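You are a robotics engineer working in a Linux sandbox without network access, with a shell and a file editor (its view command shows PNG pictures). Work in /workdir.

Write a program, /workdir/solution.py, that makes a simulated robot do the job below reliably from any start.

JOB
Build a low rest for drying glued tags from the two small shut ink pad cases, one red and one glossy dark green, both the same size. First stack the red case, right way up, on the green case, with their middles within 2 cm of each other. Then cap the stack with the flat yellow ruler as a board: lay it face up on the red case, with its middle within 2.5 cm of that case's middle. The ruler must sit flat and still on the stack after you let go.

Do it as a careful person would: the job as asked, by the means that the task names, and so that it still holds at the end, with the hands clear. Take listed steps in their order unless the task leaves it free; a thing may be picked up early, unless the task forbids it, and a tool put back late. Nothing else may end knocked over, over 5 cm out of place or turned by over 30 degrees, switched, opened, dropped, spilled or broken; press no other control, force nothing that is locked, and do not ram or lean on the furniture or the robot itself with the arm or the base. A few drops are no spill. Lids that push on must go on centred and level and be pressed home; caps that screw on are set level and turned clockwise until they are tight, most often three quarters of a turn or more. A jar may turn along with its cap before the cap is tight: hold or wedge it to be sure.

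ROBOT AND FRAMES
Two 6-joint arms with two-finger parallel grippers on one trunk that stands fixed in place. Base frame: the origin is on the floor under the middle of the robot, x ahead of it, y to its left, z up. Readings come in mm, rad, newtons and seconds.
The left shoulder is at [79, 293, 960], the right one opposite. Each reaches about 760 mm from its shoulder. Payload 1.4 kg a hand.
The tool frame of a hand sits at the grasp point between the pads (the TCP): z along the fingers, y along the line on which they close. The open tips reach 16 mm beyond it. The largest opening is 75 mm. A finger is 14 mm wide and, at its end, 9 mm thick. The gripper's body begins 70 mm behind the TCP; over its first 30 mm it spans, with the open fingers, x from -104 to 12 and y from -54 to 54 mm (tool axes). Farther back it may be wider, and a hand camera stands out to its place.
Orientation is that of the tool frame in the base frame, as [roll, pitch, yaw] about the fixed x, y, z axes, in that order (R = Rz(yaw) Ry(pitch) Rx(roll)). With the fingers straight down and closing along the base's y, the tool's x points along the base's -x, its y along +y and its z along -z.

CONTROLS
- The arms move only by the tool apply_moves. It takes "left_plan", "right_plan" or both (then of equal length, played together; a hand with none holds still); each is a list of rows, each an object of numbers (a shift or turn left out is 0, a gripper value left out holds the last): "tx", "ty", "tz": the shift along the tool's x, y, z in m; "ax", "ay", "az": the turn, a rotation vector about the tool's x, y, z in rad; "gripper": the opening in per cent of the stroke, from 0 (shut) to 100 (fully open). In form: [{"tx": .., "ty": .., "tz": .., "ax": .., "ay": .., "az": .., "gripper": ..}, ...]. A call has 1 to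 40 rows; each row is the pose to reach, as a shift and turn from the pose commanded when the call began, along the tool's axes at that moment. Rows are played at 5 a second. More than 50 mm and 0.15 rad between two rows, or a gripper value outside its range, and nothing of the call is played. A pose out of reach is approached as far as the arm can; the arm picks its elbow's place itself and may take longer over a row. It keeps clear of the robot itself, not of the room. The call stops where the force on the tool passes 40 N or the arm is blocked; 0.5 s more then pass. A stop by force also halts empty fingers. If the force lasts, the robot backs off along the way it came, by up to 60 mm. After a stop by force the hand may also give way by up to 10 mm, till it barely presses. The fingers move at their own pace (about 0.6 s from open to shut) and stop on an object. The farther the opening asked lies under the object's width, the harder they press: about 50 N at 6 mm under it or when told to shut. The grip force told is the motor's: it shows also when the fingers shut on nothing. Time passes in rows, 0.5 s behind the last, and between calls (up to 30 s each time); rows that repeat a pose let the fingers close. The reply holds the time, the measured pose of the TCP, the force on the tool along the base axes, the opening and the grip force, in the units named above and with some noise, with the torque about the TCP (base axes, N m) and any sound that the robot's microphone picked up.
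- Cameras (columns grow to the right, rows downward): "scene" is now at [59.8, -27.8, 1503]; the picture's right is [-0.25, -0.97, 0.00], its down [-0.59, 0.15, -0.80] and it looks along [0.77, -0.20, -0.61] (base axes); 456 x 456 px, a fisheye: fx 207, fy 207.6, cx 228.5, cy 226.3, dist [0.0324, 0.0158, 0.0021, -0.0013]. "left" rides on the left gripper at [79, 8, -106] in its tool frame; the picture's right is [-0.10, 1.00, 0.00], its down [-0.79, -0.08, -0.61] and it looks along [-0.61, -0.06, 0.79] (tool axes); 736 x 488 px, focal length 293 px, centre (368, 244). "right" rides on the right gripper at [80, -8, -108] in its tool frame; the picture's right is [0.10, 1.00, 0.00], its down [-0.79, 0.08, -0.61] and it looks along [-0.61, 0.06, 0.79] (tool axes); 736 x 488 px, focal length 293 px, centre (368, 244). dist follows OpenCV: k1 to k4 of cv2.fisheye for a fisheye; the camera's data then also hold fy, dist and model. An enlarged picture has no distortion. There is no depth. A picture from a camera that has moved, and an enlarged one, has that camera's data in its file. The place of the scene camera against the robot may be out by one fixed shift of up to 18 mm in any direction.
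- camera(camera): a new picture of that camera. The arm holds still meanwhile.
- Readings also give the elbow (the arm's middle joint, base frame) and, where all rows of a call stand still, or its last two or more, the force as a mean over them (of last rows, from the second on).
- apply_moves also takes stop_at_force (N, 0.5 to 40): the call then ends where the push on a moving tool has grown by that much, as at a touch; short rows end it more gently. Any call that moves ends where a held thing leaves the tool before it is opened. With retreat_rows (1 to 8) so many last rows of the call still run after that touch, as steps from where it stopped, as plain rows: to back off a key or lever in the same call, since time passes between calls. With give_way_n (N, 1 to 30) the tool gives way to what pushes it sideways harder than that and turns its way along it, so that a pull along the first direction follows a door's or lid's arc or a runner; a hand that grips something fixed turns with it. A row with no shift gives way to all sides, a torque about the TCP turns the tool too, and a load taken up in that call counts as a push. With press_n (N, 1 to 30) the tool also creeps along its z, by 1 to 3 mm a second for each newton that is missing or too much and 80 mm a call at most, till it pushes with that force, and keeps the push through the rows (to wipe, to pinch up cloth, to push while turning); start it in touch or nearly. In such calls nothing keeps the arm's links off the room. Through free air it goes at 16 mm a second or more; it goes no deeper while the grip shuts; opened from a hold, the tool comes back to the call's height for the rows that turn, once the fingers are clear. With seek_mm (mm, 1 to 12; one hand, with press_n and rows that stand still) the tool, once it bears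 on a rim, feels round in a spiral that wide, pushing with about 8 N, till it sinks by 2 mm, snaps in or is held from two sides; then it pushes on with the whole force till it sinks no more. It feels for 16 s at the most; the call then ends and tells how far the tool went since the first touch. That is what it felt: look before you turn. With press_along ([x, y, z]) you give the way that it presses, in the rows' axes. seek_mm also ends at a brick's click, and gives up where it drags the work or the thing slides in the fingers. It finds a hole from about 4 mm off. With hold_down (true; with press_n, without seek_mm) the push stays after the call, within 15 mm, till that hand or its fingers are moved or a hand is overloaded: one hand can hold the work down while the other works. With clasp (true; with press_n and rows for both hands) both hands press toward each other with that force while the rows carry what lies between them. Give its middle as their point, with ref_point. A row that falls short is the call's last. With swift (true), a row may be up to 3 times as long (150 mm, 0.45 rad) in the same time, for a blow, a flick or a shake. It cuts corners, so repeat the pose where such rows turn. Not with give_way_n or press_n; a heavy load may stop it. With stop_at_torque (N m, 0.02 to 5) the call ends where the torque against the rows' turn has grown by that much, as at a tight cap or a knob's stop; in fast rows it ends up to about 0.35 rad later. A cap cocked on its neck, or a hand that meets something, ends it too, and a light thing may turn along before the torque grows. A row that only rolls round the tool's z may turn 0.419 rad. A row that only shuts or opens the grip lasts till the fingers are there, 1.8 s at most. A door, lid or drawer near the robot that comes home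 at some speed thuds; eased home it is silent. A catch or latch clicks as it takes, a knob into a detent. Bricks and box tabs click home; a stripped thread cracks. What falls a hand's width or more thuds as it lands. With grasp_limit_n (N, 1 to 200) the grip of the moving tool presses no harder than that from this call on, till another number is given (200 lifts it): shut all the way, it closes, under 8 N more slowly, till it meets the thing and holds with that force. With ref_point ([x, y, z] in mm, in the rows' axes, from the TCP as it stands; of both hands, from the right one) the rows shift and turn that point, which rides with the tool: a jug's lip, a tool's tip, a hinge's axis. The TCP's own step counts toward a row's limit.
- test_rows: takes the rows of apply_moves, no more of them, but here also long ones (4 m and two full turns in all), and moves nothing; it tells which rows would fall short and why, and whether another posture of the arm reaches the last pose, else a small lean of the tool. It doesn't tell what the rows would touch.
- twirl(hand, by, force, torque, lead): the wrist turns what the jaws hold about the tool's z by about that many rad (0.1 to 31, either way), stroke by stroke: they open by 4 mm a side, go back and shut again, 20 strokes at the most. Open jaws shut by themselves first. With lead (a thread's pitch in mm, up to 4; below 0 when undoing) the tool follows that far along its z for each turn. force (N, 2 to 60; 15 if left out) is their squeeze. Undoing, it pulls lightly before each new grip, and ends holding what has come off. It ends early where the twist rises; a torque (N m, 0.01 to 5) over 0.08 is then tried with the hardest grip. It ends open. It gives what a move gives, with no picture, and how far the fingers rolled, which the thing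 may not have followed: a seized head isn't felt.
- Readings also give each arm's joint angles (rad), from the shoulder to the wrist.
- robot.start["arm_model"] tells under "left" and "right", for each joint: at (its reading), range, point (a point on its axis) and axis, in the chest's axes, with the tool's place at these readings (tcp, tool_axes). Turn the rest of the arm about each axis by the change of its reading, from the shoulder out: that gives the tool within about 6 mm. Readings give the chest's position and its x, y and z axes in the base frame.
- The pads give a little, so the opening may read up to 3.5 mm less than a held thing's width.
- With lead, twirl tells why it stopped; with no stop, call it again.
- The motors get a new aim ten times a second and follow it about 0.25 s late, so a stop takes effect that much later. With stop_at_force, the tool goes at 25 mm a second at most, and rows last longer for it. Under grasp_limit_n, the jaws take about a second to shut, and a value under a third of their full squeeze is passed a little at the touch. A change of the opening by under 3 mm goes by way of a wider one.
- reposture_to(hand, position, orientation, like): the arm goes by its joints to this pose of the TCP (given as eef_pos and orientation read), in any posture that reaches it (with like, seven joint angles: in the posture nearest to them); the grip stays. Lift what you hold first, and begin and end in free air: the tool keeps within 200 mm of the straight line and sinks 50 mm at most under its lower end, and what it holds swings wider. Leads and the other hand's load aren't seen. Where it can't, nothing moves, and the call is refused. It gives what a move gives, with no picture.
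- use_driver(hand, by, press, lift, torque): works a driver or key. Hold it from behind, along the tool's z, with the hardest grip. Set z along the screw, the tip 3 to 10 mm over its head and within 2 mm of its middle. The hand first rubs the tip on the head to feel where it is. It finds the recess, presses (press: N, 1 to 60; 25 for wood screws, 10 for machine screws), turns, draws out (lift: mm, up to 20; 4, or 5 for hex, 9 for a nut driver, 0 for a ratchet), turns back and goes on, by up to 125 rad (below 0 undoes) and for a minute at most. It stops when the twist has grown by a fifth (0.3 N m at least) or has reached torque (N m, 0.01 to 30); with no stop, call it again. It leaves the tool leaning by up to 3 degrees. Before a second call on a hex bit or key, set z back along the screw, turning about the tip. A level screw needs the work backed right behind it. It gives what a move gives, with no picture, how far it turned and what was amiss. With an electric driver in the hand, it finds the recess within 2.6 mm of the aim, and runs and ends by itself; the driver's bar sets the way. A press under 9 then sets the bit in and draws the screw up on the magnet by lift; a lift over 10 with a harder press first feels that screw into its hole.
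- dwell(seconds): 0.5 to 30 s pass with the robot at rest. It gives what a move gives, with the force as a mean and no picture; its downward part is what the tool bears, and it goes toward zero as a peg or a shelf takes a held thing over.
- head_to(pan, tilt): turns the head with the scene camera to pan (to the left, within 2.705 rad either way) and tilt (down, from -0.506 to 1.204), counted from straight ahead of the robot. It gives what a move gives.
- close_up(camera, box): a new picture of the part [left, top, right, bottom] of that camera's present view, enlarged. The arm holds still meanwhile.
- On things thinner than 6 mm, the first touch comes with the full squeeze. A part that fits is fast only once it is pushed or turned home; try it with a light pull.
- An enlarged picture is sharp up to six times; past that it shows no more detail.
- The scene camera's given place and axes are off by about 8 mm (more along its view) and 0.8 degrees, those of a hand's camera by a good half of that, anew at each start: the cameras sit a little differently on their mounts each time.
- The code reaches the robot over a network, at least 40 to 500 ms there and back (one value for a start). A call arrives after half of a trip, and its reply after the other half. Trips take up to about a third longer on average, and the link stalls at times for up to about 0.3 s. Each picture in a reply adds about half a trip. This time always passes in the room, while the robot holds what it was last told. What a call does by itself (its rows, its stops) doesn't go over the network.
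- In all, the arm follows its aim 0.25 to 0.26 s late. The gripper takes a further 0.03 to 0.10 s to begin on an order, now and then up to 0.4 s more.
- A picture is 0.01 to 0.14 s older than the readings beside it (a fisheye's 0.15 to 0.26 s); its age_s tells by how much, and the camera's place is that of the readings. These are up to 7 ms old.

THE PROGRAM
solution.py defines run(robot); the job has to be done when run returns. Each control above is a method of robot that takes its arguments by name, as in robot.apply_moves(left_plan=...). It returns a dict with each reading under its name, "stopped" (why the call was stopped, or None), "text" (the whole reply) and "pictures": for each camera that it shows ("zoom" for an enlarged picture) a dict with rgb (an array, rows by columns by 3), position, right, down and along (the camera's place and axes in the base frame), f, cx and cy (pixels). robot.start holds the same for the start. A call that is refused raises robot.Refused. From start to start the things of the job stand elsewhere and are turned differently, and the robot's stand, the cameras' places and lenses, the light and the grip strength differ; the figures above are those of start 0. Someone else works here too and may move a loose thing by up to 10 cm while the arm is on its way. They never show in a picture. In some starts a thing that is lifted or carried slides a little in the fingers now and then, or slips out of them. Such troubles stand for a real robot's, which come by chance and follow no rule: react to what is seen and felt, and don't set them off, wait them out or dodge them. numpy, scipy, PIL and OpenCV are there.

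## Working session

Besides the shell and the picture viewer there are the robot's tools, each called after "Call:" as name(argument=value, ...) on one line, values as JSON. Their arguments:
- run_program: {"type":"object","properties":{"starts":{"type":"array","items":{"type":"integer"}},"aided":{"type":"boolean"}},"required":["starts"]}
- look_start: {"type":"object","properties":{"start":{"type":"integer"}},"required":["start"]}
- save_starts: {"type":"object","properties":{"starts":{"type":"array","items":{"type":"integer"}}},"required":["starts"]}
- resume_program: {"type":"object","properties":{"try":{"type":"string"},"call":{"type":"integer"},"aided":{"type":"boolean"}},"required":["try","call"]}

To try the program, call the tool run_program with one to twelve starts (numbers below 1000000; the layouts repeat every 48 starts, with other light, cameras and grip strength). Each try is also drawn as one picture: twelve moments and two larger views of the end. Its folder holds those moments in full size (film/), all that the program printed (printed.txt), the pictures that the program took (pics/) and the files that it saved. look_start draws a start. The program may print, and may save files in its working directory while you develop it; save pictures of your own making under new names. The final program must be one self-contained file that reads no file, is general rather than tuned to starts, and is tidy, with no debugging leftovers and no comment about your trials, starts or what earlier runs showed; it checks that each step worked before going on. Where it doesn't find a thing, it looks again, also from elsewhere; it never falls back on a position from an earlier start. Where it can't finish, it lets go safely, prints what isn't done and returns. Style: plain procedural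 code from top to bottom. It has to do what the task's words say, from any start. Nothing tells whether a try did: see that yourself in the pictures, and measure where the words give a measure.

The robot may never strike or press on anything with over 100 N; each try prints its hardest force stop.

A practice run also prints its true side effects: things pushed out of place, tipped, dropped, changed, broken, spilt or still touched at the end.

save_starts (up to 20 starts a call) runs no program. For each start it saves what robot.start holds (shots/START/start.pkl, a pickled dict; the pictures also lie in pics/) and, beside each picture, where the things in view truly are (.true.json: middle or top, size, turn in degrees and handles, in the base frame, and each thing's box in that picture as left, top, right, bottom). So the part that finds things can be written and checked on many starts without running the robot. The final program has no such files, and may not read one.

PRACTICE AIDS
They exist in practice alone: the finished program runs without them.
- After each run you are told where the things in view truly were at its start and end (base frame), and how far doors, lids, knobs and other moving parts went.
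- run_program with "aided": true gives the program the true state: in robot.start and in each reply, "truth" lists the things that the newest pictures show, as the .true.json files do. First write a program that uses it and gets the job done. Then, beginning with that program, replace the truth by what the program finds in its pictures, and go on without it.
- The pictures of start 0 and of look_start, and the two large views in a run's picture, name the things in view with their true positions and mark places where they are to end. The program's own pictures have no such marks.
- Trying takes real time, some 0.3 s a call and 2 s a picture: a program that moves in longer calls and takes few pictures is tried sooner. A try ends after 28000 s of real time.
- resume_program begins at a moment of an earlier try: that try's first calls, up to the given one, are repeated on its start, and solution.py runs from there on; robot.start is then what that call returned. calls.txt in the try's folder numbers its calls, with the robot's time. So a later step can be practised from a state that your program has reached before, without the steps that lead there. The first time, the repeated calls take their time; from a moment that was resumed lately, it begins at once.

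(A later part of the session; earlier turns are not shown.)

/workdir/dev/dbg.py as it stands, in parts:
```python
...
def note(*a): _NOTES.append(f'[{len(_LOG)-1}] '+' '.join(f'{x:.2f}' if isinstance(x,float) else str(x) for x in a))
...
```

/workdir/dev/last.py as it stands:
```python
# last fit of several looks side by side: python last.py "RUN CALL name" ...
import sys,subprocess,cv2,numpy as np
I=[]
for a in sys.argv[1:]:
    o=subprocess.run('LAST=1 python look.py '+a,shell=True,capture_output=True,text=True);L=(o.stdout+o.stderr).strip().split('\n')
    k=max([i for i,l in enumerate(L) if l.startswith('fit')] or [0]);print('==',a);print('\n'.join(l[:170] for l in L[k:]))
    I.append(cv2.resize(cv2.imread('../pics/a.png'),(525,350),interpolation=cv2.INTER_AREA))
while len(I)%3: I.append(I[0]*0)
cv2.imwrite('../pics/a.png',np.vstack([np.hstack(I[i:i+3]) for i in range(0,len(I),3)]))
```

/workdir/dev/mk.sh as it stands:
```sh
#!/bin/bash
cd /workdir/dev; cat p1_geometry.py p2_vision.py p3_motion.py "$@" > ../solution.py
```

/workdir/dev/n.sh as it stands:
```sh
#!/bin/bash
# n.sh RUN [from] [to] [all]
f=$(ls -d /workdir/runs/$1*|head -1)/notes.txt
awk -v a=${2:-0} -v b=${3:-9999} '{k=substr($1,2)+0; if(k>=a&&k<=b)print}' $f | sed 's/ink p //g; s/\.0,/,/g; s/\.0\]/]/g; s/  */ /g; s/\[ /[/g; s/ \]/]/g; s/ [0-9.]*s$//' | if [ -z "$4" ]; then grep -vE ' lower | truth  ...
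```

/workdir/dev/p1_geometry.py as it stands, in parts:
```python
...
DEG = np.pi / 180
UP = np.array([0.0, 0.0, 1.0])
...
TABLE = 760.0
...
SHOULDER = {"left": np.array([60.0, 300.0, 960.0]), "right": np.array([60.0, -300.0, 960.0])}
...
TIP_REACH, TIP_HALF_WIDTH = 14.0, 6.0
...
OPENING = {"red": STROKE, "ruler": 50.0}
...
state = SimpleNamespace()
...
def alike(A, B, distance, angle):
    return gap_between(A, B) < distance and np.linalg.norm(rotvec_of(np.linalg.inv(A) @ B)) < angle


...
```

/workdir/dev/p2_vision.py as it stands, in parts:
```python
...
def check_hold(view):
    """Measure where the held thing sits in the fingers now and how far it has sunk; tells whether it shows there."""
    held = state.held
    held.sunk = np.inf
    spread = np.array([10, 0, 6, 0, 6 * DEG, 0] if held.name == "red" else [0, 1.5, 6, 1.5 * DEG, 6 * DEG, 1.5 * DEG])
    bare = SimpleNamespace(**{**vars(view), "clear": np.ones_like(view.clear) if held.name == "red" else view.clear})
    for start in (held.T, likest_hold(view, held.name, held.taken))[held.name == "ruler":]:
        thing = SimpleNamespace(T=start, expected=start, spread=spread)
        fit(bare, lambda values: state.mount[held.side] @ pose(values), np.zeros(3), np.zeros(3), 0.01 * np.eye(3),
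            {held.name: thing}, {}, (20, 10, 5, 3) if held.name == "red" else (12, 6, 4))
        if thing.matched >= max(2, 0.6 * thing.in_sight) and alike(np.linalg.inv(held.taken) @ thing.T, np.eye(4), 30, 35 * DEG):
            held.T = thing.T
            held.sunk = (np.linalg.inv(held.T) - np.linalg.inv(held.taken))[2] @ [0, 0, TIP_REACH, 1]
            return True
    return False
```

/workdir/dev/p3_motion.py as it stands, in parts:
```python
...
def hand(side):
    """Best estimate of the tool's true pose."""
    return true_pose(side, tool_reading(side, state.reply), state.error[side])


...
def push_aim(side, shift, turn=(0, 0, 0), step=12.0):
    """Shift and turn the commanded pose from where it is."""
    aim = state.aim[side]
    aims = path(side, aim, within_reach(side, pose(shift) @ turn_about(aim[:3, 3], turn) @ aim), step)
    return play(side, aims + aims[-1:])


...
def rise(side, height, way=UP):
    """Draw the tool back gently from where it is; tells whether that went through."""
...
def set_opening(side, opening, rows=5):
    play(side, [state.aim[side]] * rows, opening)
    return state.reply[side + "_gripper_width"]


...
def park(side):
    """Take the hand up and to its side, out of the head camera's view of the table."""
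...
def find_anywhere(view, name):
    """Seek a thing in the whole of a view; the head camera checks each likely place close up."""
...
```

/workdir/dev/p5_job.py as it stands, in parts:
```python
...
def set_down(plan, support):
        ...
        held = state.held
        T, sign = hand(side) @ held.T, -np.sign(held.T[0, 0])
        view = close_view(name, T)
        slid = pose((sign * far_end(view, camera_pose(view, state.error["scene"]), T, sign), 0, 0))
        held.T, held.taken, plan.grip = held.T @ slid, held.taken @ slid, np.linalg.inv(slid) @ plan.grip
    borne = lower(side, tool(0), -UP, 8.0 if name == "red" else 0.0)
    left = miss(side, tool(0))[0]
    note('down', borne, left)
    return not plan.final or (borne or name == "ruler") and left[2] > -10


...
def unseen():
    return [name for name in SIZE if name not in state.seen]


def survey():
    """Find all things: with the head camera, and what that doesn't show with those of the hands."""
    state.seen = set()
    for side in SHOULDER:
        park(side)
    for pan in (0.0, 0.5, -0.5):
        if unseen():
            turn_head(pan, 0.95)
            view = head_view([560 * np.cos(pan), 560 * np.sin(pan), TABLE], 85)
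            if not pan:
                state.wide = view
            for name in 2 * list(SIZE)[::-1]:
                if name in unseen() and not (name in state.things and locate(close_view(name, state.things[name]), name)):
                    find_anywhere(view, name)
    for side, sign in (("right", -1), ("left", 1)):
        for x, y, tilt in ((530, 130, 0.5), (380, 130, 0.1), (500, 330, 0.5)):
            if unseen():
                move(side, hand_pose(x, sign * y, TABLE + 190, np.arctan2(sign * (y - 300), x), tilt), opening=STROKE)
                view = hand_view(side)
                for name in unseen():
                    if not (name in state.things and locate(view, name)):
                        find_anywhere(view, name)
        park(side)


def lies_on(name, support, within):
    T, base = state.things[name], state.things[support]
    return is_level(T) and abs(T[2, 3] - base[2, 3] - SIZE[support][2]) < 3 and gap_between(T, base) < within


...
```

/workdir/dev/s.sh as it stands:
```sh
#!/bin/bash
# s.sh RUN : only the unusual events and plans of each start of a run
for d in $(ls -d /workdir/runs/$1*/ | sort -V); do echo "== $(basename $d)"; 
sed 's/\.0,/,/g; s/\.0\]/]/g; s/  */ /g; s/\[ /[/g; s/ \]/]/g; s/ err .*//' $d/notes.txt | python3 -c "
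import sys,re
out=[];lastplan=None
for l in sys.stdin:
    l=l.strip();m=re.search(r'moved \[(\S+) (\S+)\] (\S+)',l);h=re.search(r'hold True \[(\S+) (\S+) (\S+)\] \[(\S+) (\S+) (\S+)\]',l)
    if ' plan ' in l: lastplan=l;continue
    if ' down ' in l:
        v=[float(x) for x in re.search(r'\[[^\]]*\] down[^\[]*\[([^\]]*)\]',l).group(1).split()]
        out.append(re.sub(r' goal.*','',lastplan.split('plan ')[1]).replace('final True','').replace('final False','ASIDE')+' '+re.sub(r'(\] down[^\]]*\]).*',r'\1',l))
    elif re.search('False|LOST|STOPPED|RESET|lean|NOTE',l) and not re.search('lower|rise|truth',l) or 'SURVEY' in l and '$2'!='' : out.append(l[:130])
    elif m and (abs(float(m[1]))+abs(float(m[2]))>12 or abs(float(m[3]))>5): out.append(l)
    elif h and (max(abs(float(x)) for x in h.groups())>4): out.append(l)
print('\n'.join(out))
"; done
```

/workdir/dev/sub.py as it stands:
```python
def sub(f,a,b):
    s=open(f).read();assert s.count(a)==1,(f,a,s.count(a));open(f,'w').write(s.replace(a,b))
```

View /workdir/pics/a.png

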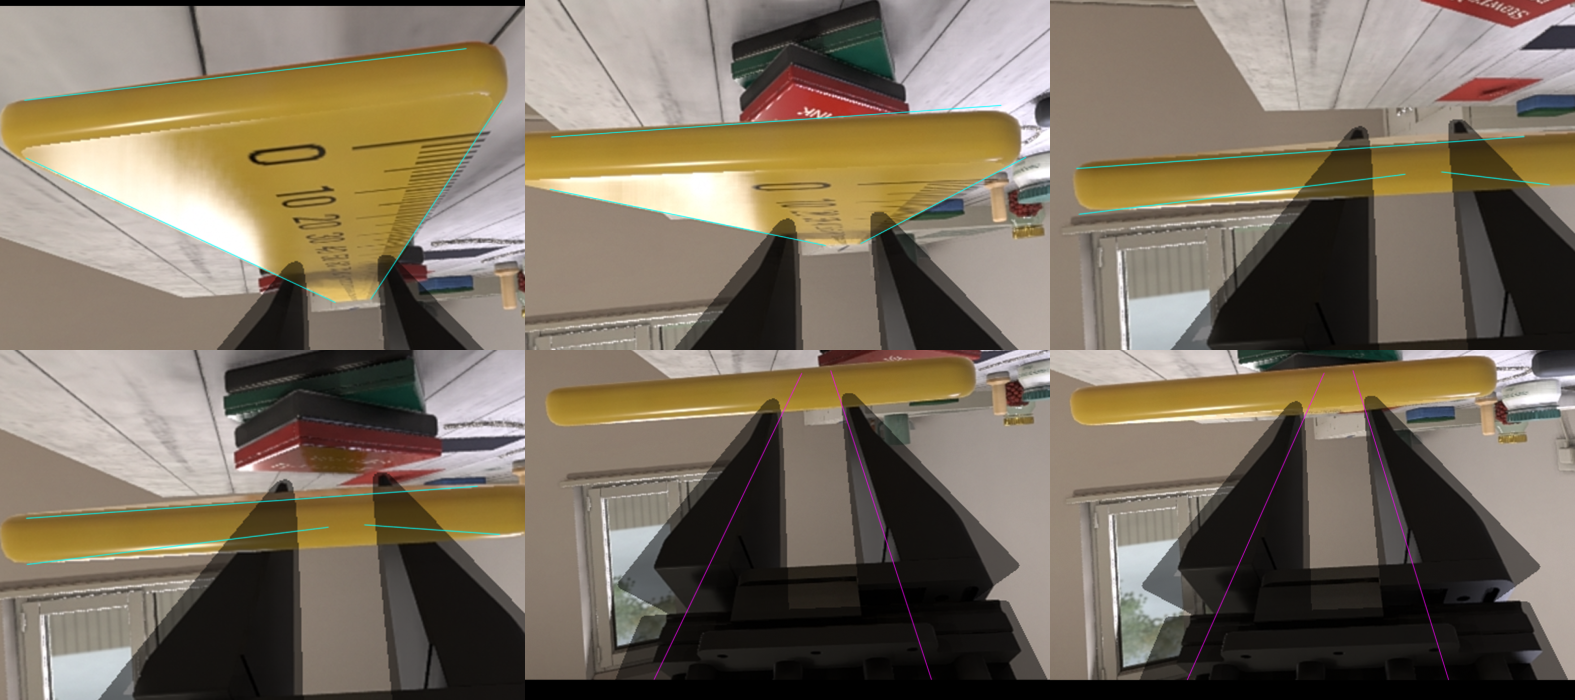

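```bash
cd /workdir/dev; grep -h "ruler sunk" ../runs/0{16,17,18,19,20,21}*/notes.txt | awk '{print $NF}' | sort -n | awk '{a[NR]=$1} END{for(i=1;i<=16;i++)printf a[i]" "; print "...",NR; for(i=NR-15;i<=NR;i++)printf a[i]" "; print ""}'; N=60 ./n.sh 021_start63 108 142 all | grep -v rise | cut -c1-130 | head -40; python3 last.py "021_start63 113 green" "021_start63 132 green" "021_start63 142 green" "021_start63 246 green" "021_start63 265 green" "021_start63 273 green" | cut -c1-190
```

```text
-9.3 -9.2 -8.6 -8.0 -2.7 -2.7 -2.6 -2.6 -2.3 -2.1 -2.1 -1.8 -1.8 -1.8 -1.7 -1.3 ... 206
1.2 1.3 1.3 1.3 1.4 1.5 1.5 1.6 1.6 1.7 1.7 1.8 2.2 2.3 2.7 3.1 
[112] face scene 0.1564863 0.59
[112] look scene ruler True [616.3 43.1 800.] 159 moved [2.4 0.7] 0.3 err [0.2 0.3 -0.1] [-2.3 1.5 -5.3]
[113] look scene green False err [0.2 0.3 -0.1] [-2.3 1.5 -5.3]
[114] look scene green False err [0.2 0.3 -0.1] [-2.3 1.5 -5.3]
[118] look scene green False err [0.2 0.3 -0.1] [-2.3 1.5 -5.3]
[119] look scene green False err [0.2 0.3 -0.1] [-2.3 1.5 -5.3]
[120] look scene green False err [0.2 0.3 -0.1] [-2.3 1.5 -5.3]
[121] look scene green False err [0.2 0.3 -0.1] [-2.3 1.5 -5.3]
[122] look scene green False err [0.2 0.3 -0.1] [-2.3 1.5 -5.3]
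[123] look scene green False err [0.2 0.3 -0.1] [-2.3 1.5 -5.3]
[124] look scene green False err [0.2 0.3 -0.1] [-2.3 1.5 -5.3]
[125] look scene green False err [0.2 0.3 -0.1] [-2.3 1.5 -5.3]
[129] look scene green False err [0.2 0.3 -0.1] [-2.3 1.5 -5.3]
[130] look scene green False err [0.2 0.3 -0.1] [-2.3 1.5 -5.3]
[132] truth [656, 36, 788] 28.0 0 | [671, 43, 768] 179.0 0 | ruler [637, 44, 801] 159.0 0
[132] look right green False err [0.4 3. -0.8 -1.8] [-4.5 -7. -5.3]
[134] truth [656, 36, 788] 28.0 0 | [671, 43, 768] 179.0 0 | ruler [637, 44, 801] 159.0 0
[134] look right green False err [0.4 3. -0.8 -1.8] [-4.5 -7. -5.3]
[136] truth [656, 36, 788] 28.0 0 | [671, 43, 768] 179.0 0 | ruler [637, 44, 801] 159.0 0
[136] look right green False err [0.4 3. -0.8 -1.8] [-4.5 -7. -5.3]
[136] look right green False err [0.4 3. -0.8 -1.8] [-4.5 -7. -5.3]
[139] truth [656, 36, 788] 28.0 0 | [671, 43, 768] 179.0 0 | ruler [637, 44, 801] 159.0 0
[139] look left green False err [0.5 0.2 1.5 -2.2] [-20.7 2.6 -0.6]
[139] look left green False err [0.5 0.2 1.5 -2.2] [-20.7 2.6 -0.6]
[141] truth [656, 36, 788] 28.0 0 | [671, 43, 768] 179.0 0 | ruler [637, 44, 801] 159.0 0
[141] look left green True [650.5 43.6 760.] -0 moved [0. 0.3] 0.0 err [0.5 0.1 1.4 -2.2] [-19.7 2.6 2.5]
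[142] SURVEY [] gaps [16.8, 21.3]
[142] plan left cost 0.7 tilt 35 back 24 final False goal [460. -40. 760.] 135
== 021_start63 113 green
fit [ 0.2  0.3 -0. ] [-2.6  1.5 -5.4]
   green [650.5  43.2 760. ] -0.0 1 1 like -0.06 merit 0.00 0 top:- top[ 1.  -0.4] col:- dar:- col:- dar:- dar:-
locate False
== 021_start63 132 green
fit [ 0.4  2.7 -0.7 -1.7] [-4.  -7.3 -4.5]
   green [649.5  43.1 760. ] -0.3 4 4 like 0.07 merit 0.00 [0.05999999865889549, 0.8199999928474426] top:- top:- col:- dar[0.1 0.1] col[ 0.8 -0.9] dar[-0.  -0.5] dar[0.6 
locate False
== 021_start63 142 green
Traceback (most recent call last):
  File "/workdir/dev/look.py", line 13, in <module>
    s=[s for s in S if s[0]==int(sys.argv[2]) and (len(sys.argv)<4 or s[1]==sys.argv[3])][0]
      ~~~~~~~~~~~~~~~~~~~~~~~~~~~~~~~~~~~~~~~~~~~~~~~~~~~~~~~~~~~~~~~~~~~~~~~~~~~~~~~~~~~^^^
IndexError: list index out of range
== 021_start63 246 green
fit [0.  0.1 0.3] [-2.  -1.  -9.6]
   green [652.1  44.8 760. ] 0.4 1 2 like -0.01 merit 0.00 0 top[ 0.2 -0.1] top[-0.4  0.4] col:- dar:- col:- dar:- dar:-
locate False
== 021_start63 265 green
fit [ 0.4  3.  -1.1 -1.6] [-5.2 -5.  -4.4]
   green [651.7  43.6 760. ] 0.7 1 2 like -0.04 merit 0.00 0 top:- top:- col:- dar:- col[ 0.7 -0.7] dar[1.3 2.8] dar:- dar:-
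locate False
== 021_start63 273 green
Traceback (most recent call last):
  File "/workdir/dev/look.py", line 13, in <module>
    s=[s for s in S if s[0]==int(sys.argv[2]) and (len(sys.argv)<4 or s[1]==sys.argv[3])][0]
      ~~~~~~~~~~~~~~~~~~~~~~~~~~~~~~~~~~~~~~~~~~~~~~~~~~~~~~~~~~~~~~~~~~~~~~~~~~~~~~~~~~~^^^
IndexError: list index out of range
```

View /workdir/pics/a.png

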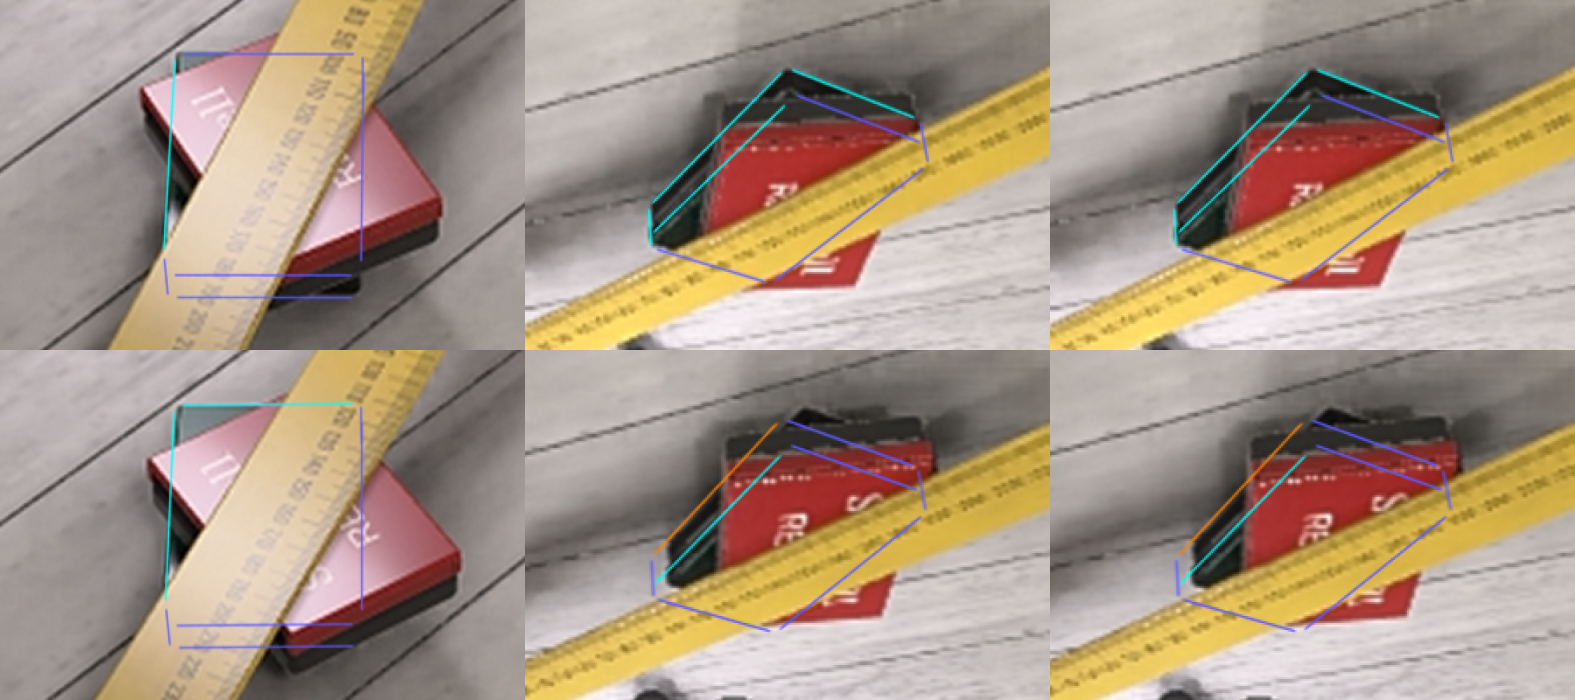

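```bash
cd /workdir/dev; grep -h "red sunk" ../runs/0{16,17,18,19,20,21}*/notes.txt | awk '{print $NF}' | sort -n | awk '{a[NR]=$1} END{for(i=1;i<=16;i++)printf a[i]" "; print "...",NR}'
python3 - <<'E'
from sub import sub
sub('p2_vision.py','''        if thing.matched >= max(2, 0.6 * thing.in_sight) and alike(np.linalg.inv(held.taken) @ thing.T, np.eye(4), 30, 35 * DEG):
            held.T = thing.T
            held.sunk = (np.linalg.inv(held.T) - np.linalg.inv(held.taken))[2] @ [0, 0, TIP_REACH, 1]
            return True
''','''        sunk = (np.linalg.inv(thing.T) - np.linalg.inv(held.taken))[2] @ [0, 0, TIP_REACH, 1]
        plausible = alike(np.linalg.inv(held.taken) @ thing.T, np.eye(4), 30, 35 * DEG) and (held.name == "red" or sunk > -5)
        if plausible and thing.matched >= max(2, 0.6 * thing.in_sight):
            held.T, held.sunk = thing.T, sunk
            return True
''')
sub('p5_job.py','''    return not plan.final or (borne or name == "ruler") and left[2] > -10''','''    return not plan.final or name == "ruler" or borne and left[2] > -10''')
sub('p5_job.py','''                        find_anywhere(view, name)
        park(side)

''','''                        find_anywhere(view, name)
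        park(side)
    if unseen() == ["green"] and "green" in state.things and lies_on("red", "green", 30):
        state.seen.add("green")  # it is hidden under the red case

''')
E
cat > e9.py <<'E'

# experiment: first placing of each thing so far off that it tips
OFF={'red':(46,0),'ruler':(55,0)}
_lg=let_go
def let_go():
    h=state.held;side=h.side
    if h.name in OFF and hand(side)[2,3]>TABLE+28:
        goal=hand(side);T=goal@h.T;o=OFF.pop(h.name);old=dict(state.things)
        to=SHOULDER[side]-goal[:3,3];d=T[:3,0]*np.sign(T[:3,0]@to)*o[0]+T[:3,1]*np.sign(T[:3,1]@to)*o[1];d[2]=0
        note('NOTE spoil',h.name,d);rise(side,14);push_aim(side,d);push_aim(side,-10*UP)
        state.things.pop(h.name,None);state.held=None;set_opening(side,OPENING[h.name]);rise(side,60)
    else: _lg()
E
./mk.sh p4_plan.py p5_job.py dbg.py e9.py
```

```text
-3.4 -3.0 -2.8 -2.8 -2.7 -2.4 -2.1 -1.9 -1.9 -1.7 -1.7 -1.6 -1.5 -1.5 -1.5 -1.4 ... 182
```

Call:
run_program(starts=[49,50,54,57,69], aided=true)

```text
start 49: the program ran to its end; ended at 329 s after 286 calls; force stops 0; side effects: ruler on the floor; ruler was dropped, not set down; picture: runs/022_start49/film.png
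truly, at the start (base frame, mm): ink pad middle [441.0, -57.0, 768.0], turned -96.0 degrees; ink pad middle [580.0, -112.0, 768.0], turned 173.0 degrees; ruler middle [503.0, 141.0, 761.0], turned -54.0 degrees; red ink pad lid middle [439.0, -56.0, 778.0], turned to -0.0 degrees (shut 0.0, open 150.0); green ink pad lid middle [580.0, -110.0, 778.0], turned to -0.0 degrees (shut 0.0, open 150.0); card scrap middle [445.0, 325.0, 760.0], turned -31.0 degrees; black card strip middle [564.0, 246.0, 760.0]; gift tag middle [336.0, 435.0, 760.0], turned 53.0 degrees; gift tag middle [276.0, 488.0, 760.0], turned 40.0 degrees; patterned paper strip middle [637.0, 210.0, 761.0]; journal card middle [421.0, 506.0, 760.0], turned -49.0 degrees; corner rounder lever middle [552.0, 474.0, 809.0], turned to -0.0 degrees (shut 0.0, open 16.0)
truly, at the end (base frame, mm): ink pad middle [580.0, -112.0, 788.0], turned -162.0 degrees; ink pad middle [580.0, -112.0, 768.0], turned 173.0 degrees; ruler middle [394.0, -247.0, 1.0], turned 4.0 degrees; gift tag middle [276.0, 488.0, 760.0], turned 40.0 degrees; gift tag middle [336.0, 435.0, 760.0], turned 53.0 degrees; gift tag middle [226.0, 552.0, 760.0], turned 57.0 degrees; journal card middle [357.0, 576.0, 760.0], turned -40.0 degrees; journal card middle [421.0, 506.0, 760.0], turned -49.0 degrees; journal card middle [283.0, 636.0, 760.0], turned -52.0 degrees; card scrap middle [445.0, 325.0, 760.0], turned -31.0 degrees; rubber stamp middle [449.0, 647.0, 773.0], turned -50.0 degrees; corner rounder lever middle [552.0, 474.0, 809.0], turned to -0.0 degrees (shut 0.0, open 16.0); rubber stamp middle [502.0, 594.0, 773.0], turned -41.0 degrees; corner rounder middle [541.0, 463.0, 783.0], turned -45.0 degrees; pencil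 middle [400.0, 774.0, 764.0], turned 47.0 degrees; pencil middle [368.0, 792.0, 764.0], turned 43.0 degrees
truly, parts that move: red ink pad lid turns from 0 (shut) to 150 (open) degrees: -0 at the start, -0 to -0 on the way, -0 at the end; green ink pad lid turns from 0 (shut) to 150 (open) degrees: -0 at the start, -0 to -0 on the way, -0 at the end; corner rounder lever turns from 0 (shut) to 16 (open) degrees: -0 at the start, -0 to -0 on the way, -0 at the end; corner rounder punch slides from 0 (shut) to 7 (open) mm: -0 at the start, -0 to -0 on the way, -0 at the end; punch pliers handle turns from 0 (shut) to 19 (open) degrees: -0 at the start, -0 to -0 on the way, -0 at the end; finished flipbook cover turns from 0 (shut) to 160 (open) degrees: -0 at the start, -0 to -0 on the way, -0 at the end; white flipbook page turns from 0 (shut) to 125 (open) degrees: -0 at the start, -0 to -0 on the way, -0 at the end; finished flipbook flap turns from -8 (shut) to 150 (open) degrees: -0 at the start, -0 to -0 on the way, -0 at the end
Not done: could not find the ruler.

start 50: the program ran to its end; ended at 291 s after 221 calls; force stops 0; side effects: ruler tipped; ruler on the floor; ruler was dropped, not set down; picture: runs/022_start50/film.png
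truly, at the start (base frame, mm): ink pad middle [486.0, 15.0, 768.0], turned 61.0 degrees; ink pad middle [535.0, -89.0, 768.0], turned -162.0 degrees; ruler middle [340.0, 103.0, 761.0], turned 65.0 degrees; red ink pad lid middle [488.0, 14.0, 778.0], turned to -0.0 degrees (shut 0.0, open 150.0); black card strip middle [458.0, 282.0, 760.0]; card scrap middle [339.0, 361.0, 760.0], turned -31.0 degrees; patterned paper strip middle [531.0, 245.0, 761.0]; green ink pad lid middle [534.0, -87.0, 778.0], turned to -0.0 degrees (shut 0.0, open 150.0); gift tag middle [230.0, 470.0, 760.0], turned 53.0 degrees; white chenille tie middle [557.0, 383.0, 763.0]; white chenille tie middle [584.0, 393.0, 777.0]; corner rounder lever middle [446.0, 510.0, 809.0], turned to -0.0 degrees (shut 0.0, open 16.0); finished flipbook cover middle [597.0, 394.0, 772.0], turned to -0.0 degrees (shut 0.0, open 160.0)
truly, at the end (base frame, mm): ink pad middle [537.0, -89.0, 788.0], turned 23.0 degrees; ink pad middle [535.0, -89.0, 768.0], turned -162.0 degrees; gift tag middle [230.0, 470.0, 760.0], turned 53.0 degrees; corner rounder lever middle [446.0, 510.0, 809.0], turned to -0.0 degrees (shut 0.0, open 16.0); card scrap middle [339.0, 361.0, 760.0], turned -31.0 degrees; journal card middle [314.0, 541.0, 760.0], turned -49.0 degrees; gift tag middle [169.0, 523.0, 760.0], turned 40.0 degrees; corner rounder middle [435.0, 499.0, 783.0], turned -45.0 degrees; journal card middle [251.0, 612.0, 760.0], turned -40.0 degrees; rubber stamp middle [396.0, 629.0, 773.0], turned -41.0 degrees; rubber stamp middle [343.0, 682.0, 773.0], turned -50.0 degrees; white chenille tie middle [557.0, 383.0, 763.0]; white chenille tie middle [584.0, 393.0, 777.0]; embosser lever middle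 [577.0, 641.0, 834.0], turned to -0.0 degrees (shut 0.0, open 28.0); finished flipbook cover middle [597.0, 394.0, 772.0], turned to -0.0 degrees (shut 0.0, open 160.0); patterned paper strip middle [531.0, 245.0, 761.0]
truly, parts that move: red ink pad lid turns from 0 (shut) to 150 (open) degrees: -0 at the start, -0 to -0 on the way, -0 at the end; green ink pad lid turns from 0 (shut) to 150 (open) degrees: -0 at the start, -0 to -0 on the way, -0 at the end; corner rounder lever turns from 0 (shut) to 16 (open) degrees: -0 at the start, -0 to -0 on the way, -0 at the end; finished flipbook cover turns from 0 (shut) to 160 (open) degrees: -0 at the start, -0 to -0 on the way, -0 at the end; embosser lever turns from 0 (shut) to 28 (open) degrees: -0 at the start, -0 to -0 on the way, -0 at the end; corner rounder punch slides from 0 (shut) to 7 (open) mm: -0 at the start, -0 to -0 on the way, -0 at the end; punch pliers handle turns from 0 (shut) to 19 (open) degrees: -0 at the start, -0 to -0 on the way, -0 at the end; finished flipbook flap turns from -8 (shut) to 150 (open) degrees: -0 at the start, -0 to -0 on the way, -0 at the end
Not done: could not find the ruler.

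start 54: the program ran to its end; ended at 373 s after 237 calls; force stops 0; side effects: none; picture: runs/022_start54/film.png
truly, at the start (base frame, mm): ink pad middle [519.0, -175.0, 768.0], turned 124.0 degrees; ink pad middle [620.0, -112.0, 768.0], turned 91.0 degrees; ruler middle [422.0, 71.0, 761.0], turned 54.0 degrees; card scrap middle [375.0, 325.0, 760.0], turned -31.0 degrees; black card strip middle [493.0, 246.0, 760.0]; red ink pad lid middle [521.0, -174.0, 778.0], turned to -0.0 degrees (shut 0.0, open 150.0); patterned paper strip middle [566.0, 210.0, 761.0]; gift tag middle [265.0, 435.0, 760.0], turned 53.0 degrees; green ink pad lid middle [622.0, -112.0, 778.0], turned to -0.0 degrees (shut 0.0, open 150.0)
truly, at the end (base frame, mm): ink pad middle [626.0, -110.0, 788.0], turned -164.0 degrees; ink pad middle [620.0, -112.0, 768.0], turned 91.0 degrees; ruler middle [629.0, -109.0, 801.0], turned 17.0 degrees; gift tag middle [265.0, 435.0, 760.0], turned 53.0 degrees; journal card middle [350.0, 506.0, 760.0], turned -49.0 degrees; gift tag middle [205.0, 488.0, 760.0], turned 40.0 degrees; corner rounder lever middle [481.0, 474.0, 809.0], turned to -0.0 degrees (shut 0.0, open 16.0); journal card middle [286.0, 576.0, 760.0], turned -40.0 degrees; card scrap middle [375.0, 325.0, 760.0], turned -31.0 degrees; corner rounder middle [470.0, 463.0, 783.0], turned -45.0 degrees; rubber stamp middle [431.0, 594.0, 773.0], turned -41.0 degrees; rubber stamp middle [378.0, 647.0, 773.0], turned -50.0 degrees; journal card middle [212.0, 636.0, 760.0], turned -52.0 degrees; black card strip middle [493.0, 246.0, 760.0]; white chenille tie middle [593.0, 348.0, 763.0]; pencil middle [329.0, 774.0, 764.0], turned 47.0 degrees
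truly, parts that move: red ink pad lid turns from 0 (shut) to 150 (open) degrees: -0 at the start, -0 to -0 on the way, -0 at the end; green ink pad lid turns from 0 (shut) to 150 (open) degrees: -0 at the start, -0 to -0 on the way, -0 at the end; corner rounder lever turns from 0 (shut) to 16 (open) degrees: -0 at the start, -0 to -0 on the way, -0 at the end; embosser lever turns from 0 (shut) to 28 (open) degrees: -0 at the start, -0 to -0 on the way, -0 at the end; finished flipbook cover turns from 0 (shut) to 160 (open) degrees: -0 at the start, -0 to -0 on the way, -0 at the end; punch pliers handle turns from 0 (shut) to 19 (open) degrees: -0 at the start, -0 to -0 on the way, -0 at the end; corner rounder punch slides from 0 (shut) to 7 (open) mm: -0 at the start, -0 to -0 on the way, -0 at the end
The red case lies on the green one, and the ruler on top.

start 57: the program ran to its end; ended at 365 s after 288 calls; force stops 0; side effects: none; picture: runs/022_start57/film.png
truly, at the start (base frame, mm): ink pad middle [467.0, 11.0, 768.0], turned -134.0 degrees; ink pad middle [693.0, -88.0, 768.0], turned 18.0 degrees; ruler middle [563.0, 167.0, 761.0], turned -60.0 degrees; red ink pad lid middle [465.0, 13.0, 778.0], turned to -0.0 degrees (shut 0.0, open 150.0); card scrap middle [481.0, 361.0, 760.0], turned -31.0 degrees; black card strip middle [599.0, 282.0, 760.0]; gift tag middle [371.0, 470.0, 760.0], turned 53.0 degrees; patterned paper strip middle [672.0, 245.0, 761.0]; green ink pad lid middle [694.0, -90.0, 778.0], turned to -0.0 degrees (shut 0.0, open 150.0); gift tag middle [311.0, 523.0, 760.0], turned 40.0 degrees
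truly, at the end (base frame, mm): ink pad middle [691.0, -88.0, 788.0], turned -163.0 degrees; ink pad middle [694.0, -87.0, 768.0], turned 18.0 degrees; ruler middle [694.0, -90.0, 801.0], turned -32.0 degrees; gift tag middle [311.0, 523.0, 760.0], turned 40.0 degrees; gift tag middle [371.0, 470.0, 760.0], turned 53.0 degrees; gift tag middle [262.0, 587.0, 760.0], turned 57.0 degrees; journal card middle [456.0, 541.0, 760.0], turned -49.0 degrees; journal card middle [392.0, 612.0, 760.0], turned -40.0 degrees; card scrap middle [481.0, 361.0, 760.0], turned -31.0 degrees; journal card middle [318.0, 672.0, 760.0], turned -52.0 degrees; corner rounder lever middle [587.0, 510.0, 809.0], turned to -0.0 degrees (shut 0.0, open 16.0); corner rounder middle [576.0, 499.0, 783.0], turned -45.0 degrees; rubber stamp middle [484.0, 682.0, 773.0], turned -50.0 degrees; rubber stamp middle [537.0, 629.0, 773.0], turned -41.0 degrees
truly, parts that move: red ink pad lid turns from 0 (shut) to 150 (open) degrees: -0 at the start, -0 to -0 on the way, -0 at the end; green ink pad lid turns from 0 (shut) to 150 (open) degrees: -0 at the start, -0 to -0 on the way, -0 at the end; corner rounder lever turns from 0 (shut) to 16 (open) degrees: -0 at the start, -0 to -0 on the way, -0 at the end; corner rounder punch slides from 0 (shut) to 7 (open) mm: -0 at the start, -0 to -0 on the way, -0 at the end; punch pliers handle turns from 0 (shut) to 19 (open) degrees: -0 at the start, -0 to -0 on the way, -0 at the end; finished flipbook cover turns from 0 (shut) to 160 (open) degrees: -0 at the start, -0 to -0 on the way, -0 at the end; finished flipbook flap turns from -8 (shut) to 150 (open) degrees: -0 at the start, -0 to -0 on the way, -0 at the end; closure flap turns from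 0 (shut) to 178 (open) degrees: 163 at the start, 163 to 163 on the way, 163 at the end
The red case lies on the green one, and the ruler on top.

start 69: the program ran to its end; ended at 398 s after 236 calls; force stops 0; side effects: ruler tipped; ruler on the floor; ruler was dropped, not set down; picture: runs/022_start69/film.png
truly, at the start (base frame, mm): ink pad middle [611.0, 57.0, 768.0], turned -67.0 degrees; ink pad middle [709.0, -119.0, 768.0], turned 155.0 degrees; ruler middle [498.0, 154.0, 761.0], turned -139.0 degrees; card scrap middle [445.0, 396.0, 760.0], turned -31.0 degrees; black card strip middle [564.0, 317.0, 760.0]; red ink pad lid middle [609.0, 56.0, 778.0], turned to -0.0 degrees (shut 0.0, open 150.0); patterned paper strip middle [637.0, 281.0, 761.0]; gift tag middle [336.0, 506.0, 760.0], turned 53.0 degrees; white chenille tie middle [663.0, 419.0, 763.0]; green ink pad lid middle [710.0, -117.0, 778.0], turned to -0.0 degrees (shut 0.0, open 150.0); corner rounder lever middle [552.0, 545.0, 809.0], turned to -0.0 degrees (shut 0.0, open 16.0); white chenille tie middle [690.0, 429.0, 777.0]; corner rounder middle [541.0, 534.0, 783.0], turned -45.0 degrees; journal card middle [420.0, 576.0, 760.0], turned -49.0 degrees
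truly, at the end (base frame, mm): ink pad middle [712.0, -117.0, 788.0], turned 15.0 degrees; ink pad middle [709.0, -118.0, 768.0], turned 155.0 degrees; ruler middle [154.0, -414.0, 1.0], turned 1.0 degrees; gift tag middle [336.0, 506.0, 760.0], turned 53.0 degrees; gift tag middle [276.0, 559.0, 760.0], turned 40.0 degrees; card scrap middle [445.0, 396.0, 760.0], turned -31.0 degrees; journal card middle [420.0, 576.0, 760.0], turned -49.0 degrees; gift tag middle [226.0, 622.0, 760.0], turned 57.0 degrees; journal card middle [357.0, 647.0, 760.0], turned -40.0 degrees; corner rounder lever middle [552.0, 545.0, 809.0], turned to -0.0 degrees (shut 0.0, open 16.0); corner rounder middle [541.0, 534.0, 783.0], turned -45.0 degrees; journal card middle [283.0, 707.0, 760.0], turned -52.0 degrees; black card strip middle [564.0, 317.0, 760.0]; rubber stamp middle [502.0, 665.0, 773.0], turned -41.0 degrees; rubber stamp middle [449.0, 718.0, 773.0], turned -50.0 degrees; white chenille tie middle [663.0, 419.0, 763.0]
truly, parts that move: red ink pad lid turns from 0 (shut) to 150 (open) degrees: -0 at the start, -0 to -0 on the way, -0 at the end; green ink pad lid turns from 0 (shut) to 150 (open) degrees: -0 at the start, -0 to -0 on the way, -0 at the end; corner rounder lever turns from 0 (shut) to 16 (open) degrees: -0 at the start, -0 to -0 on the way, -0 at the end; punch pliers handle turns from 0 (shut) to 19 (open) degrees: -0 at the start, -0 to -0 on the way, -0 at the end; finished flipbook cover turns from 0 (shut) to 160 (open) degrees: -0 at the start, -0 to -0 on the way, -0 at the end; finished flipbook flap turns from -8 (shut) to 150 (open) degrees: -0 at the start, -0 to -0 on the way, -0 at the end; closure flap turns from 0 (shut) to 178 (open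) degrees: 163 at the start, 163 to 163 on the way, 163 at the end; corner rounder punch slides from 0 (shut) to 7 (open) mm: -0 at the start, -0 to -0 on the way, -0 at the end
Not done: could not find the ruler.
```

```bash
cd /workdir/dev; ./s.sh 022 x | cut -c1-125 | awk '/look scene ruler False|look (left|right) ruler False/{n++; next} {if(n)print "  ("n" ruler misses)"; n=0; print}'
```

```text
== 022_start49
[8] SURVEY [] gaps [149.6, 207.8]
[14] look right red False
[20] look right red True [517.7 -62.7 760.] 84 moved [38.9 -70.8] 1.0
right cost 0.2 tilt 28 back 0  [33] down False True [0.4 -0.3 0.7]
right cost 0.0 tilt 28 back -0  [55] down True [-1.1 -0.1 -0.6]
[55] NOTE spoil red [-43.9 -13.6 0.]
[72] SURVEY [] gaps [36, 263]
right cost 0.2 tilt 28 back 4  [85] down False True [2.6 -0. 1.6]
right cost 0.0 tilt 28 back 5  [106] down True [-1.8 -0.5 -0.3]
[121] SURVEY [] gaps [2.4, 266.4]
left cost 0.9 tilt 44 back 24  [139] down True True [-0.8 0.2 -1.6]
[147] STOPPED stopped in row 11 (left hand): the held thing left the tool; the commanded pose is now the measured one
[147] AIM RESET 21.27
[147] LOST 0.00
[152] SURVEY [] gaps [2.2, 81.8]
right cost 0.8 tilt 28 back 48  [168] down True True [-0. 0.4 -0.5]
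[174] STOPPED stopped in row 6 (right hand): the held thing left the tool; the commanded pose is now the measured one
[174] AIM RESET 61.53
[174] LOST 0.00
[184] SURVEY [] gaps [2.3, 71.2]
right cost 1.3 tilt 28 back 60  [200] down True True [0.2 -0.2 -1.3]
[206] STOPPED stopped in row 6 (right hand): the held thing left the tool; the commanded pose is now the measured one
[206] AIM RESET 53.22
[206] LOST 0.00
[216] SURVEY [] gaps [2.5, 70.8]
right cost 1.2 tilt 28 back 60  [231] down True True [-1.3 0.2 -1.4]
[240] hold True [0.4 -0.2 -4.4] [0. -3.7 0.2] ruler sunk 0.2
[242] hold True [0.8 0.1 -4.6] [-0. -4.2 0.1] ruler sunk 0.4
[242] look right red False
[243] NOTE far end 2.00 1.0 0.017768921
right cost 0.0 tilt 32 back 59  [250] down False [0. 1.3 -1.1]
[250] NOTE spoil ruler [-52.3 -17. 0.]
[286] SURVEY ['ruler'] gaps []
== 022_start50
[8] SURVEY [] gaps [115.4, 171.6]
[14] look right red False
[20] look right red True [412.5 6.2 760.] 61 moved [-26.8 68.9] 1.4
right cost 0.0 tilt 20 back 0  [32] down False True [1.4 2. -0.9]
right cost 0.0 tilt 20 back 2  [53] down True [-1.7 -0.3 -3.4]
[53] NOTE spoil red [-42.6 -17.3 0.]
[70] look scene red False
[72] look scene red False
[76] look scene red False
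[77] look scene red True [463.9 -133.7 768.9] 18 lean 15
[77] SURVEY [] gaps [74.6, 251.2]
[79] look right red False
[81] look right red False
[87] look scene red True [464. -134.3 767.9] 18 moved [-0.4 -0.6] 0.1 lean 16
[87] SURVEY [] gaps [73.6, 251.5]
[89] look right red True [463.2 -134.4 770.6] 17 moved [-0. 0.3] -0.4 lean 16
[91] look right red False
[97] look right red False
[99] look right red True [463.5 -134.5 770.] 16 moved [0. -0.2] -0.1 lean 16
[101] look right red True [463.3 -135.4 770.5] 17 moved [-0.2 -0.8] -0.0 lean 16
[110] look right red True [463.2 -134.9 770.9] 17 moved [0.2 0.5] 0.1 lean 16
right cost 0.0 tilt 20 back 0  [110] down False True [0.3 0.7 0.4]
right cost 0.0 tilt 20 back 1  [131] down True [-1.4 -0.8 -3.4]
[146] SURVEY [] gaps [3, 275.4]
right cost 0.0 tilt 20 back 0  [162] down True True [0.5 -0.5 -0.1]
[174] NOTE far end 4.00 1.0 0.008043778
right cost 0.0 tilt 20 back 0  [185] down True [-1.2 -0.1 -2.6]
[185] NOTE spoil ruler [-50.8 -21. 0.]
[221] SURVEY ['ruler'] gaps []
== 022_start54
[8] SURVEY [] gaps [119.8, 273.1]
right cost 0.3 tilt 35 back 0  [23] down False True [2.9 0.1 1.5]
right cost 0.0 tilt 35 back 1  [45] down True [-3.8 -1.1 -0.1]
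[45] NOTE spoil red [-44.1 -13.2 0.]
[62] look scene red True [559. -135.7 771.8] 22 lean 14
[62] SURVEY [] gaps [56.2, 249.1]
[64] look right red True [558.2 -135.9 773.] 22 moved [-0.5 -0.1] 0.4 lean 16
[66] look right red True [557.7 -135.5 772.9] 21 moved [-0.3 0.6] -0.4 lean 17
[73] look right red True [557.4 -137. 773.4] 21 moved [-0.7 -1.3] -0.2 lean 17
right cost 0.3 tilt 35 back 0  [73] down False True [3.2 -0.8 0.7]
right cost 0.0 tilt 35 back 3  [94] down True [-4.8 -0.9 -0.5]
[109] SURVEY [] gaps [5.7, 273.9]
right cost 0.3 tilt 35 back 0  [127] down True True [0.2 -2.2 0.6]
[138] look right red False
[139] NOTE far end 2.00 1.0 0.08697689
right cost 0.0 tilt 36 back -1  [147] down False [0.7 0. -1.2]
[147] NOTE spoil ruler [-52.7 -15.6 0.]
[163] look scene ruler True [558.9 -138. 793.9] -164 lean 13
[164] look scene red False
[165] look scene red False
[166] look scene red False
[167] look scene red False
[171] look scene red False
[172] look scene red False
[173] look scene red False
[174] look scene red False
[178] look scene red False
[179] look scene red False
[180] look scene red False
[181] look scene red False
[183] look right red False
[183] look right red False
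[186] SURVEY [] gaps [5.5, 62.8]
[188] look right ruler True [558. -137.3 794.4] -164 moved [0.2 -0.6] -0.5 lean 13
[190] look right ruler True [557.8 -136.9 794.7] -164 moved [-0. -0.5] -0.3 lean 13
[199] look right ruler True [557.7 -138.1 796.3] -164 moved [0. 1.1] -0.2 lean 13
right cost 0.3 tilt 35 back 12  [200] down False True [1.2 -0.6 3.6]
[211] look right red False
[212] NOTE far end -2.00 1.0 0.027264364
right cost 0.0 tilt 35 back 14  [222] down True [-2.6 -0.8 -3.3]
  (1 ruler misses)
[237] SURVEY [] gaps [2.4, 2.3]
== 022_start57
[8] SURVEY [] gaps [247.5, 185.1]
right cost 0.9 tilt 47 back 4  [23] down False True [0.6 0.6 -1.3]
right cost 0.3 tilt 44 back 4  [44] down True [-3.8 -1.5 -2.]
[44] NOTE spoil red [-44. -13.4 0.]
[61] look scene red False
[63] look scene red False
[67] look scene red False
[68] look scene red False
[69] look scene red False
[70] look scene red False
[74] look scene red False
[75] look scene red False
[78] SURVEY [] gaps [78, 281.5]
[93] look right red True [616.2 -111.4 760.] 10 moved [5.1 -3.7] -5.6
right cost 0.9 tilt 44 back 4  [93] down False False [4.3 -1.5 -2.1]
[101] look right red True [615. -106.1 760.] 19 moved [-2.2 1.9] 6.0
[107] look right red True [617.3 -106.9 767.6] 18 moved [2. -1.5] -0.9 lean 16
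[109] look right red True [617.7 -106.6 767.4] 18 moved [0.4 0.2] 0.0 lean 16
[117] look right red True [617.8 -106.9 767.7] 18 moved [0.1 -0.3] -0.2 lean 15
right cost 3.1 tilt 35 back 22  [117] down False True [0.3 -0. -0.4]
right cost 1.4 tilt 35 back 23  [137] down True [-1.9 -0.9 -0.1]
[153] look scene green False
[154] look scene green False
[155] look scene green False
[156] look scene green False
[160] look scene green False
[161] look scene green False
[162] look scene green False
[163] look scene green False
[164] look scene green False
[165] look scene green False
[169] look scene green False
[170] look scene green False
[171] look scene green False
[172] look scene green False
[175] SURVEY [] gaps [1.8, 285.9]
left cost 2.5 tilt 50 back 60  [193] down True True [-0.1 1.9 0.2]
[205] NOTE far end 12.00 1.0 0.046240307
left cost 0.5 tilt 50 back 58  [208] down False [-1.2 1.2 -1.]
[208] NOTE spoil ruler [-46.2 29.8 0.]
[224] look scene ruler True [637.8 -51.4 793.5] 148 lean 14
[225] look scene green False
[226] look scene green False
[227] look scene green False
[228] look scene green False
[232] SURVEY [] gaps [2, 63.5]
[234] look left ruler True [637.2 -52. 793.2] 147 moved [0.3 0.7] -0.4 lean 15
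[236] look left ruler True [636.9 -49.7 794.6] 147 moved [1.2 -1.5] -0.0 lean 16
[246] look left ruler True [636.3 -51.6 795.4] 147 moved [-0.7 2.] -0.2 lean 15
left cost 3.2 tilt 44 back 84  [247] down False True [-0.9 -1.8 5.1]
[259] NOTE far end -2.00 1.0 0.054735854
left cost 0.6 tilt 44 back 85  [268] down False [-1.3 1. 1.]
[283] look scene green False
[284] look scene green False
[288] SURVEY [] gaps [2.1, 3.5]
== 022_start69
[8] SURVEY [] gaps [204, 147.7]
[14] look left red False
[20] look left red True [662. 113.2 760.] 114 moved [15. -66.8] 0.7
left cost 6.7 tilt 47 back 13 ASIDE [31] down False True [0.7 0.5 1.4]
left cost 4.3 tilt 45 back 13 ASIDE [49] down True [-3.3 2.5 -1.8]
[64] SURVEY [] gaps [137.7, 227]
right cost 1.0 tilt 47 back 4  [78] down False True [2.9 1.9 -0.4]
right cost 0.4 tilt 44 back 7  [99] down True [-4. -1.9 -1.7]
[99] NOTE spoil red [-44.4 -12.1 0.]
[116] look scene red True [666. -140.6 770.8] 10 lean 20
[116] SURVEY [] gaps [52.5, 352.8]
[118] look right red True [664.3 -138.3 772.4] 9 moved [-1.1 2.9] -0.8 lean 18
[120] look right red True [664. -138.3 773.2] 9 moved [-0.2 0.2] -0.0 lean 18
[129] look right red True [663.4 -138.6 773.8] 9 moved [-0.4 0.] 0.3 lean 18
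right cost 1.2 tilt 44 back 9  [129] down False True [-0.6 0.4 0.9]
right cost 0.5 tilt 44 back 7  [149] down True [-2.7 -1.2 -1.]
[164] SURVEY [] gaps [3.2, 348.8]
right cost 0.9 tilt 44 back 24  [181] down True True [-3.1 -2. -1.1]
[192] look right red False
[193] NOTE far end 2.00 1.0 0.008874166
right cost 0.1 tilt 45 back 21  [200] down False [0.2 0.6 -1.]
[200] NOTE spoil ruler [-53. -14.6 0.]
[236] SURVEY ['ruler'] gaps []
```

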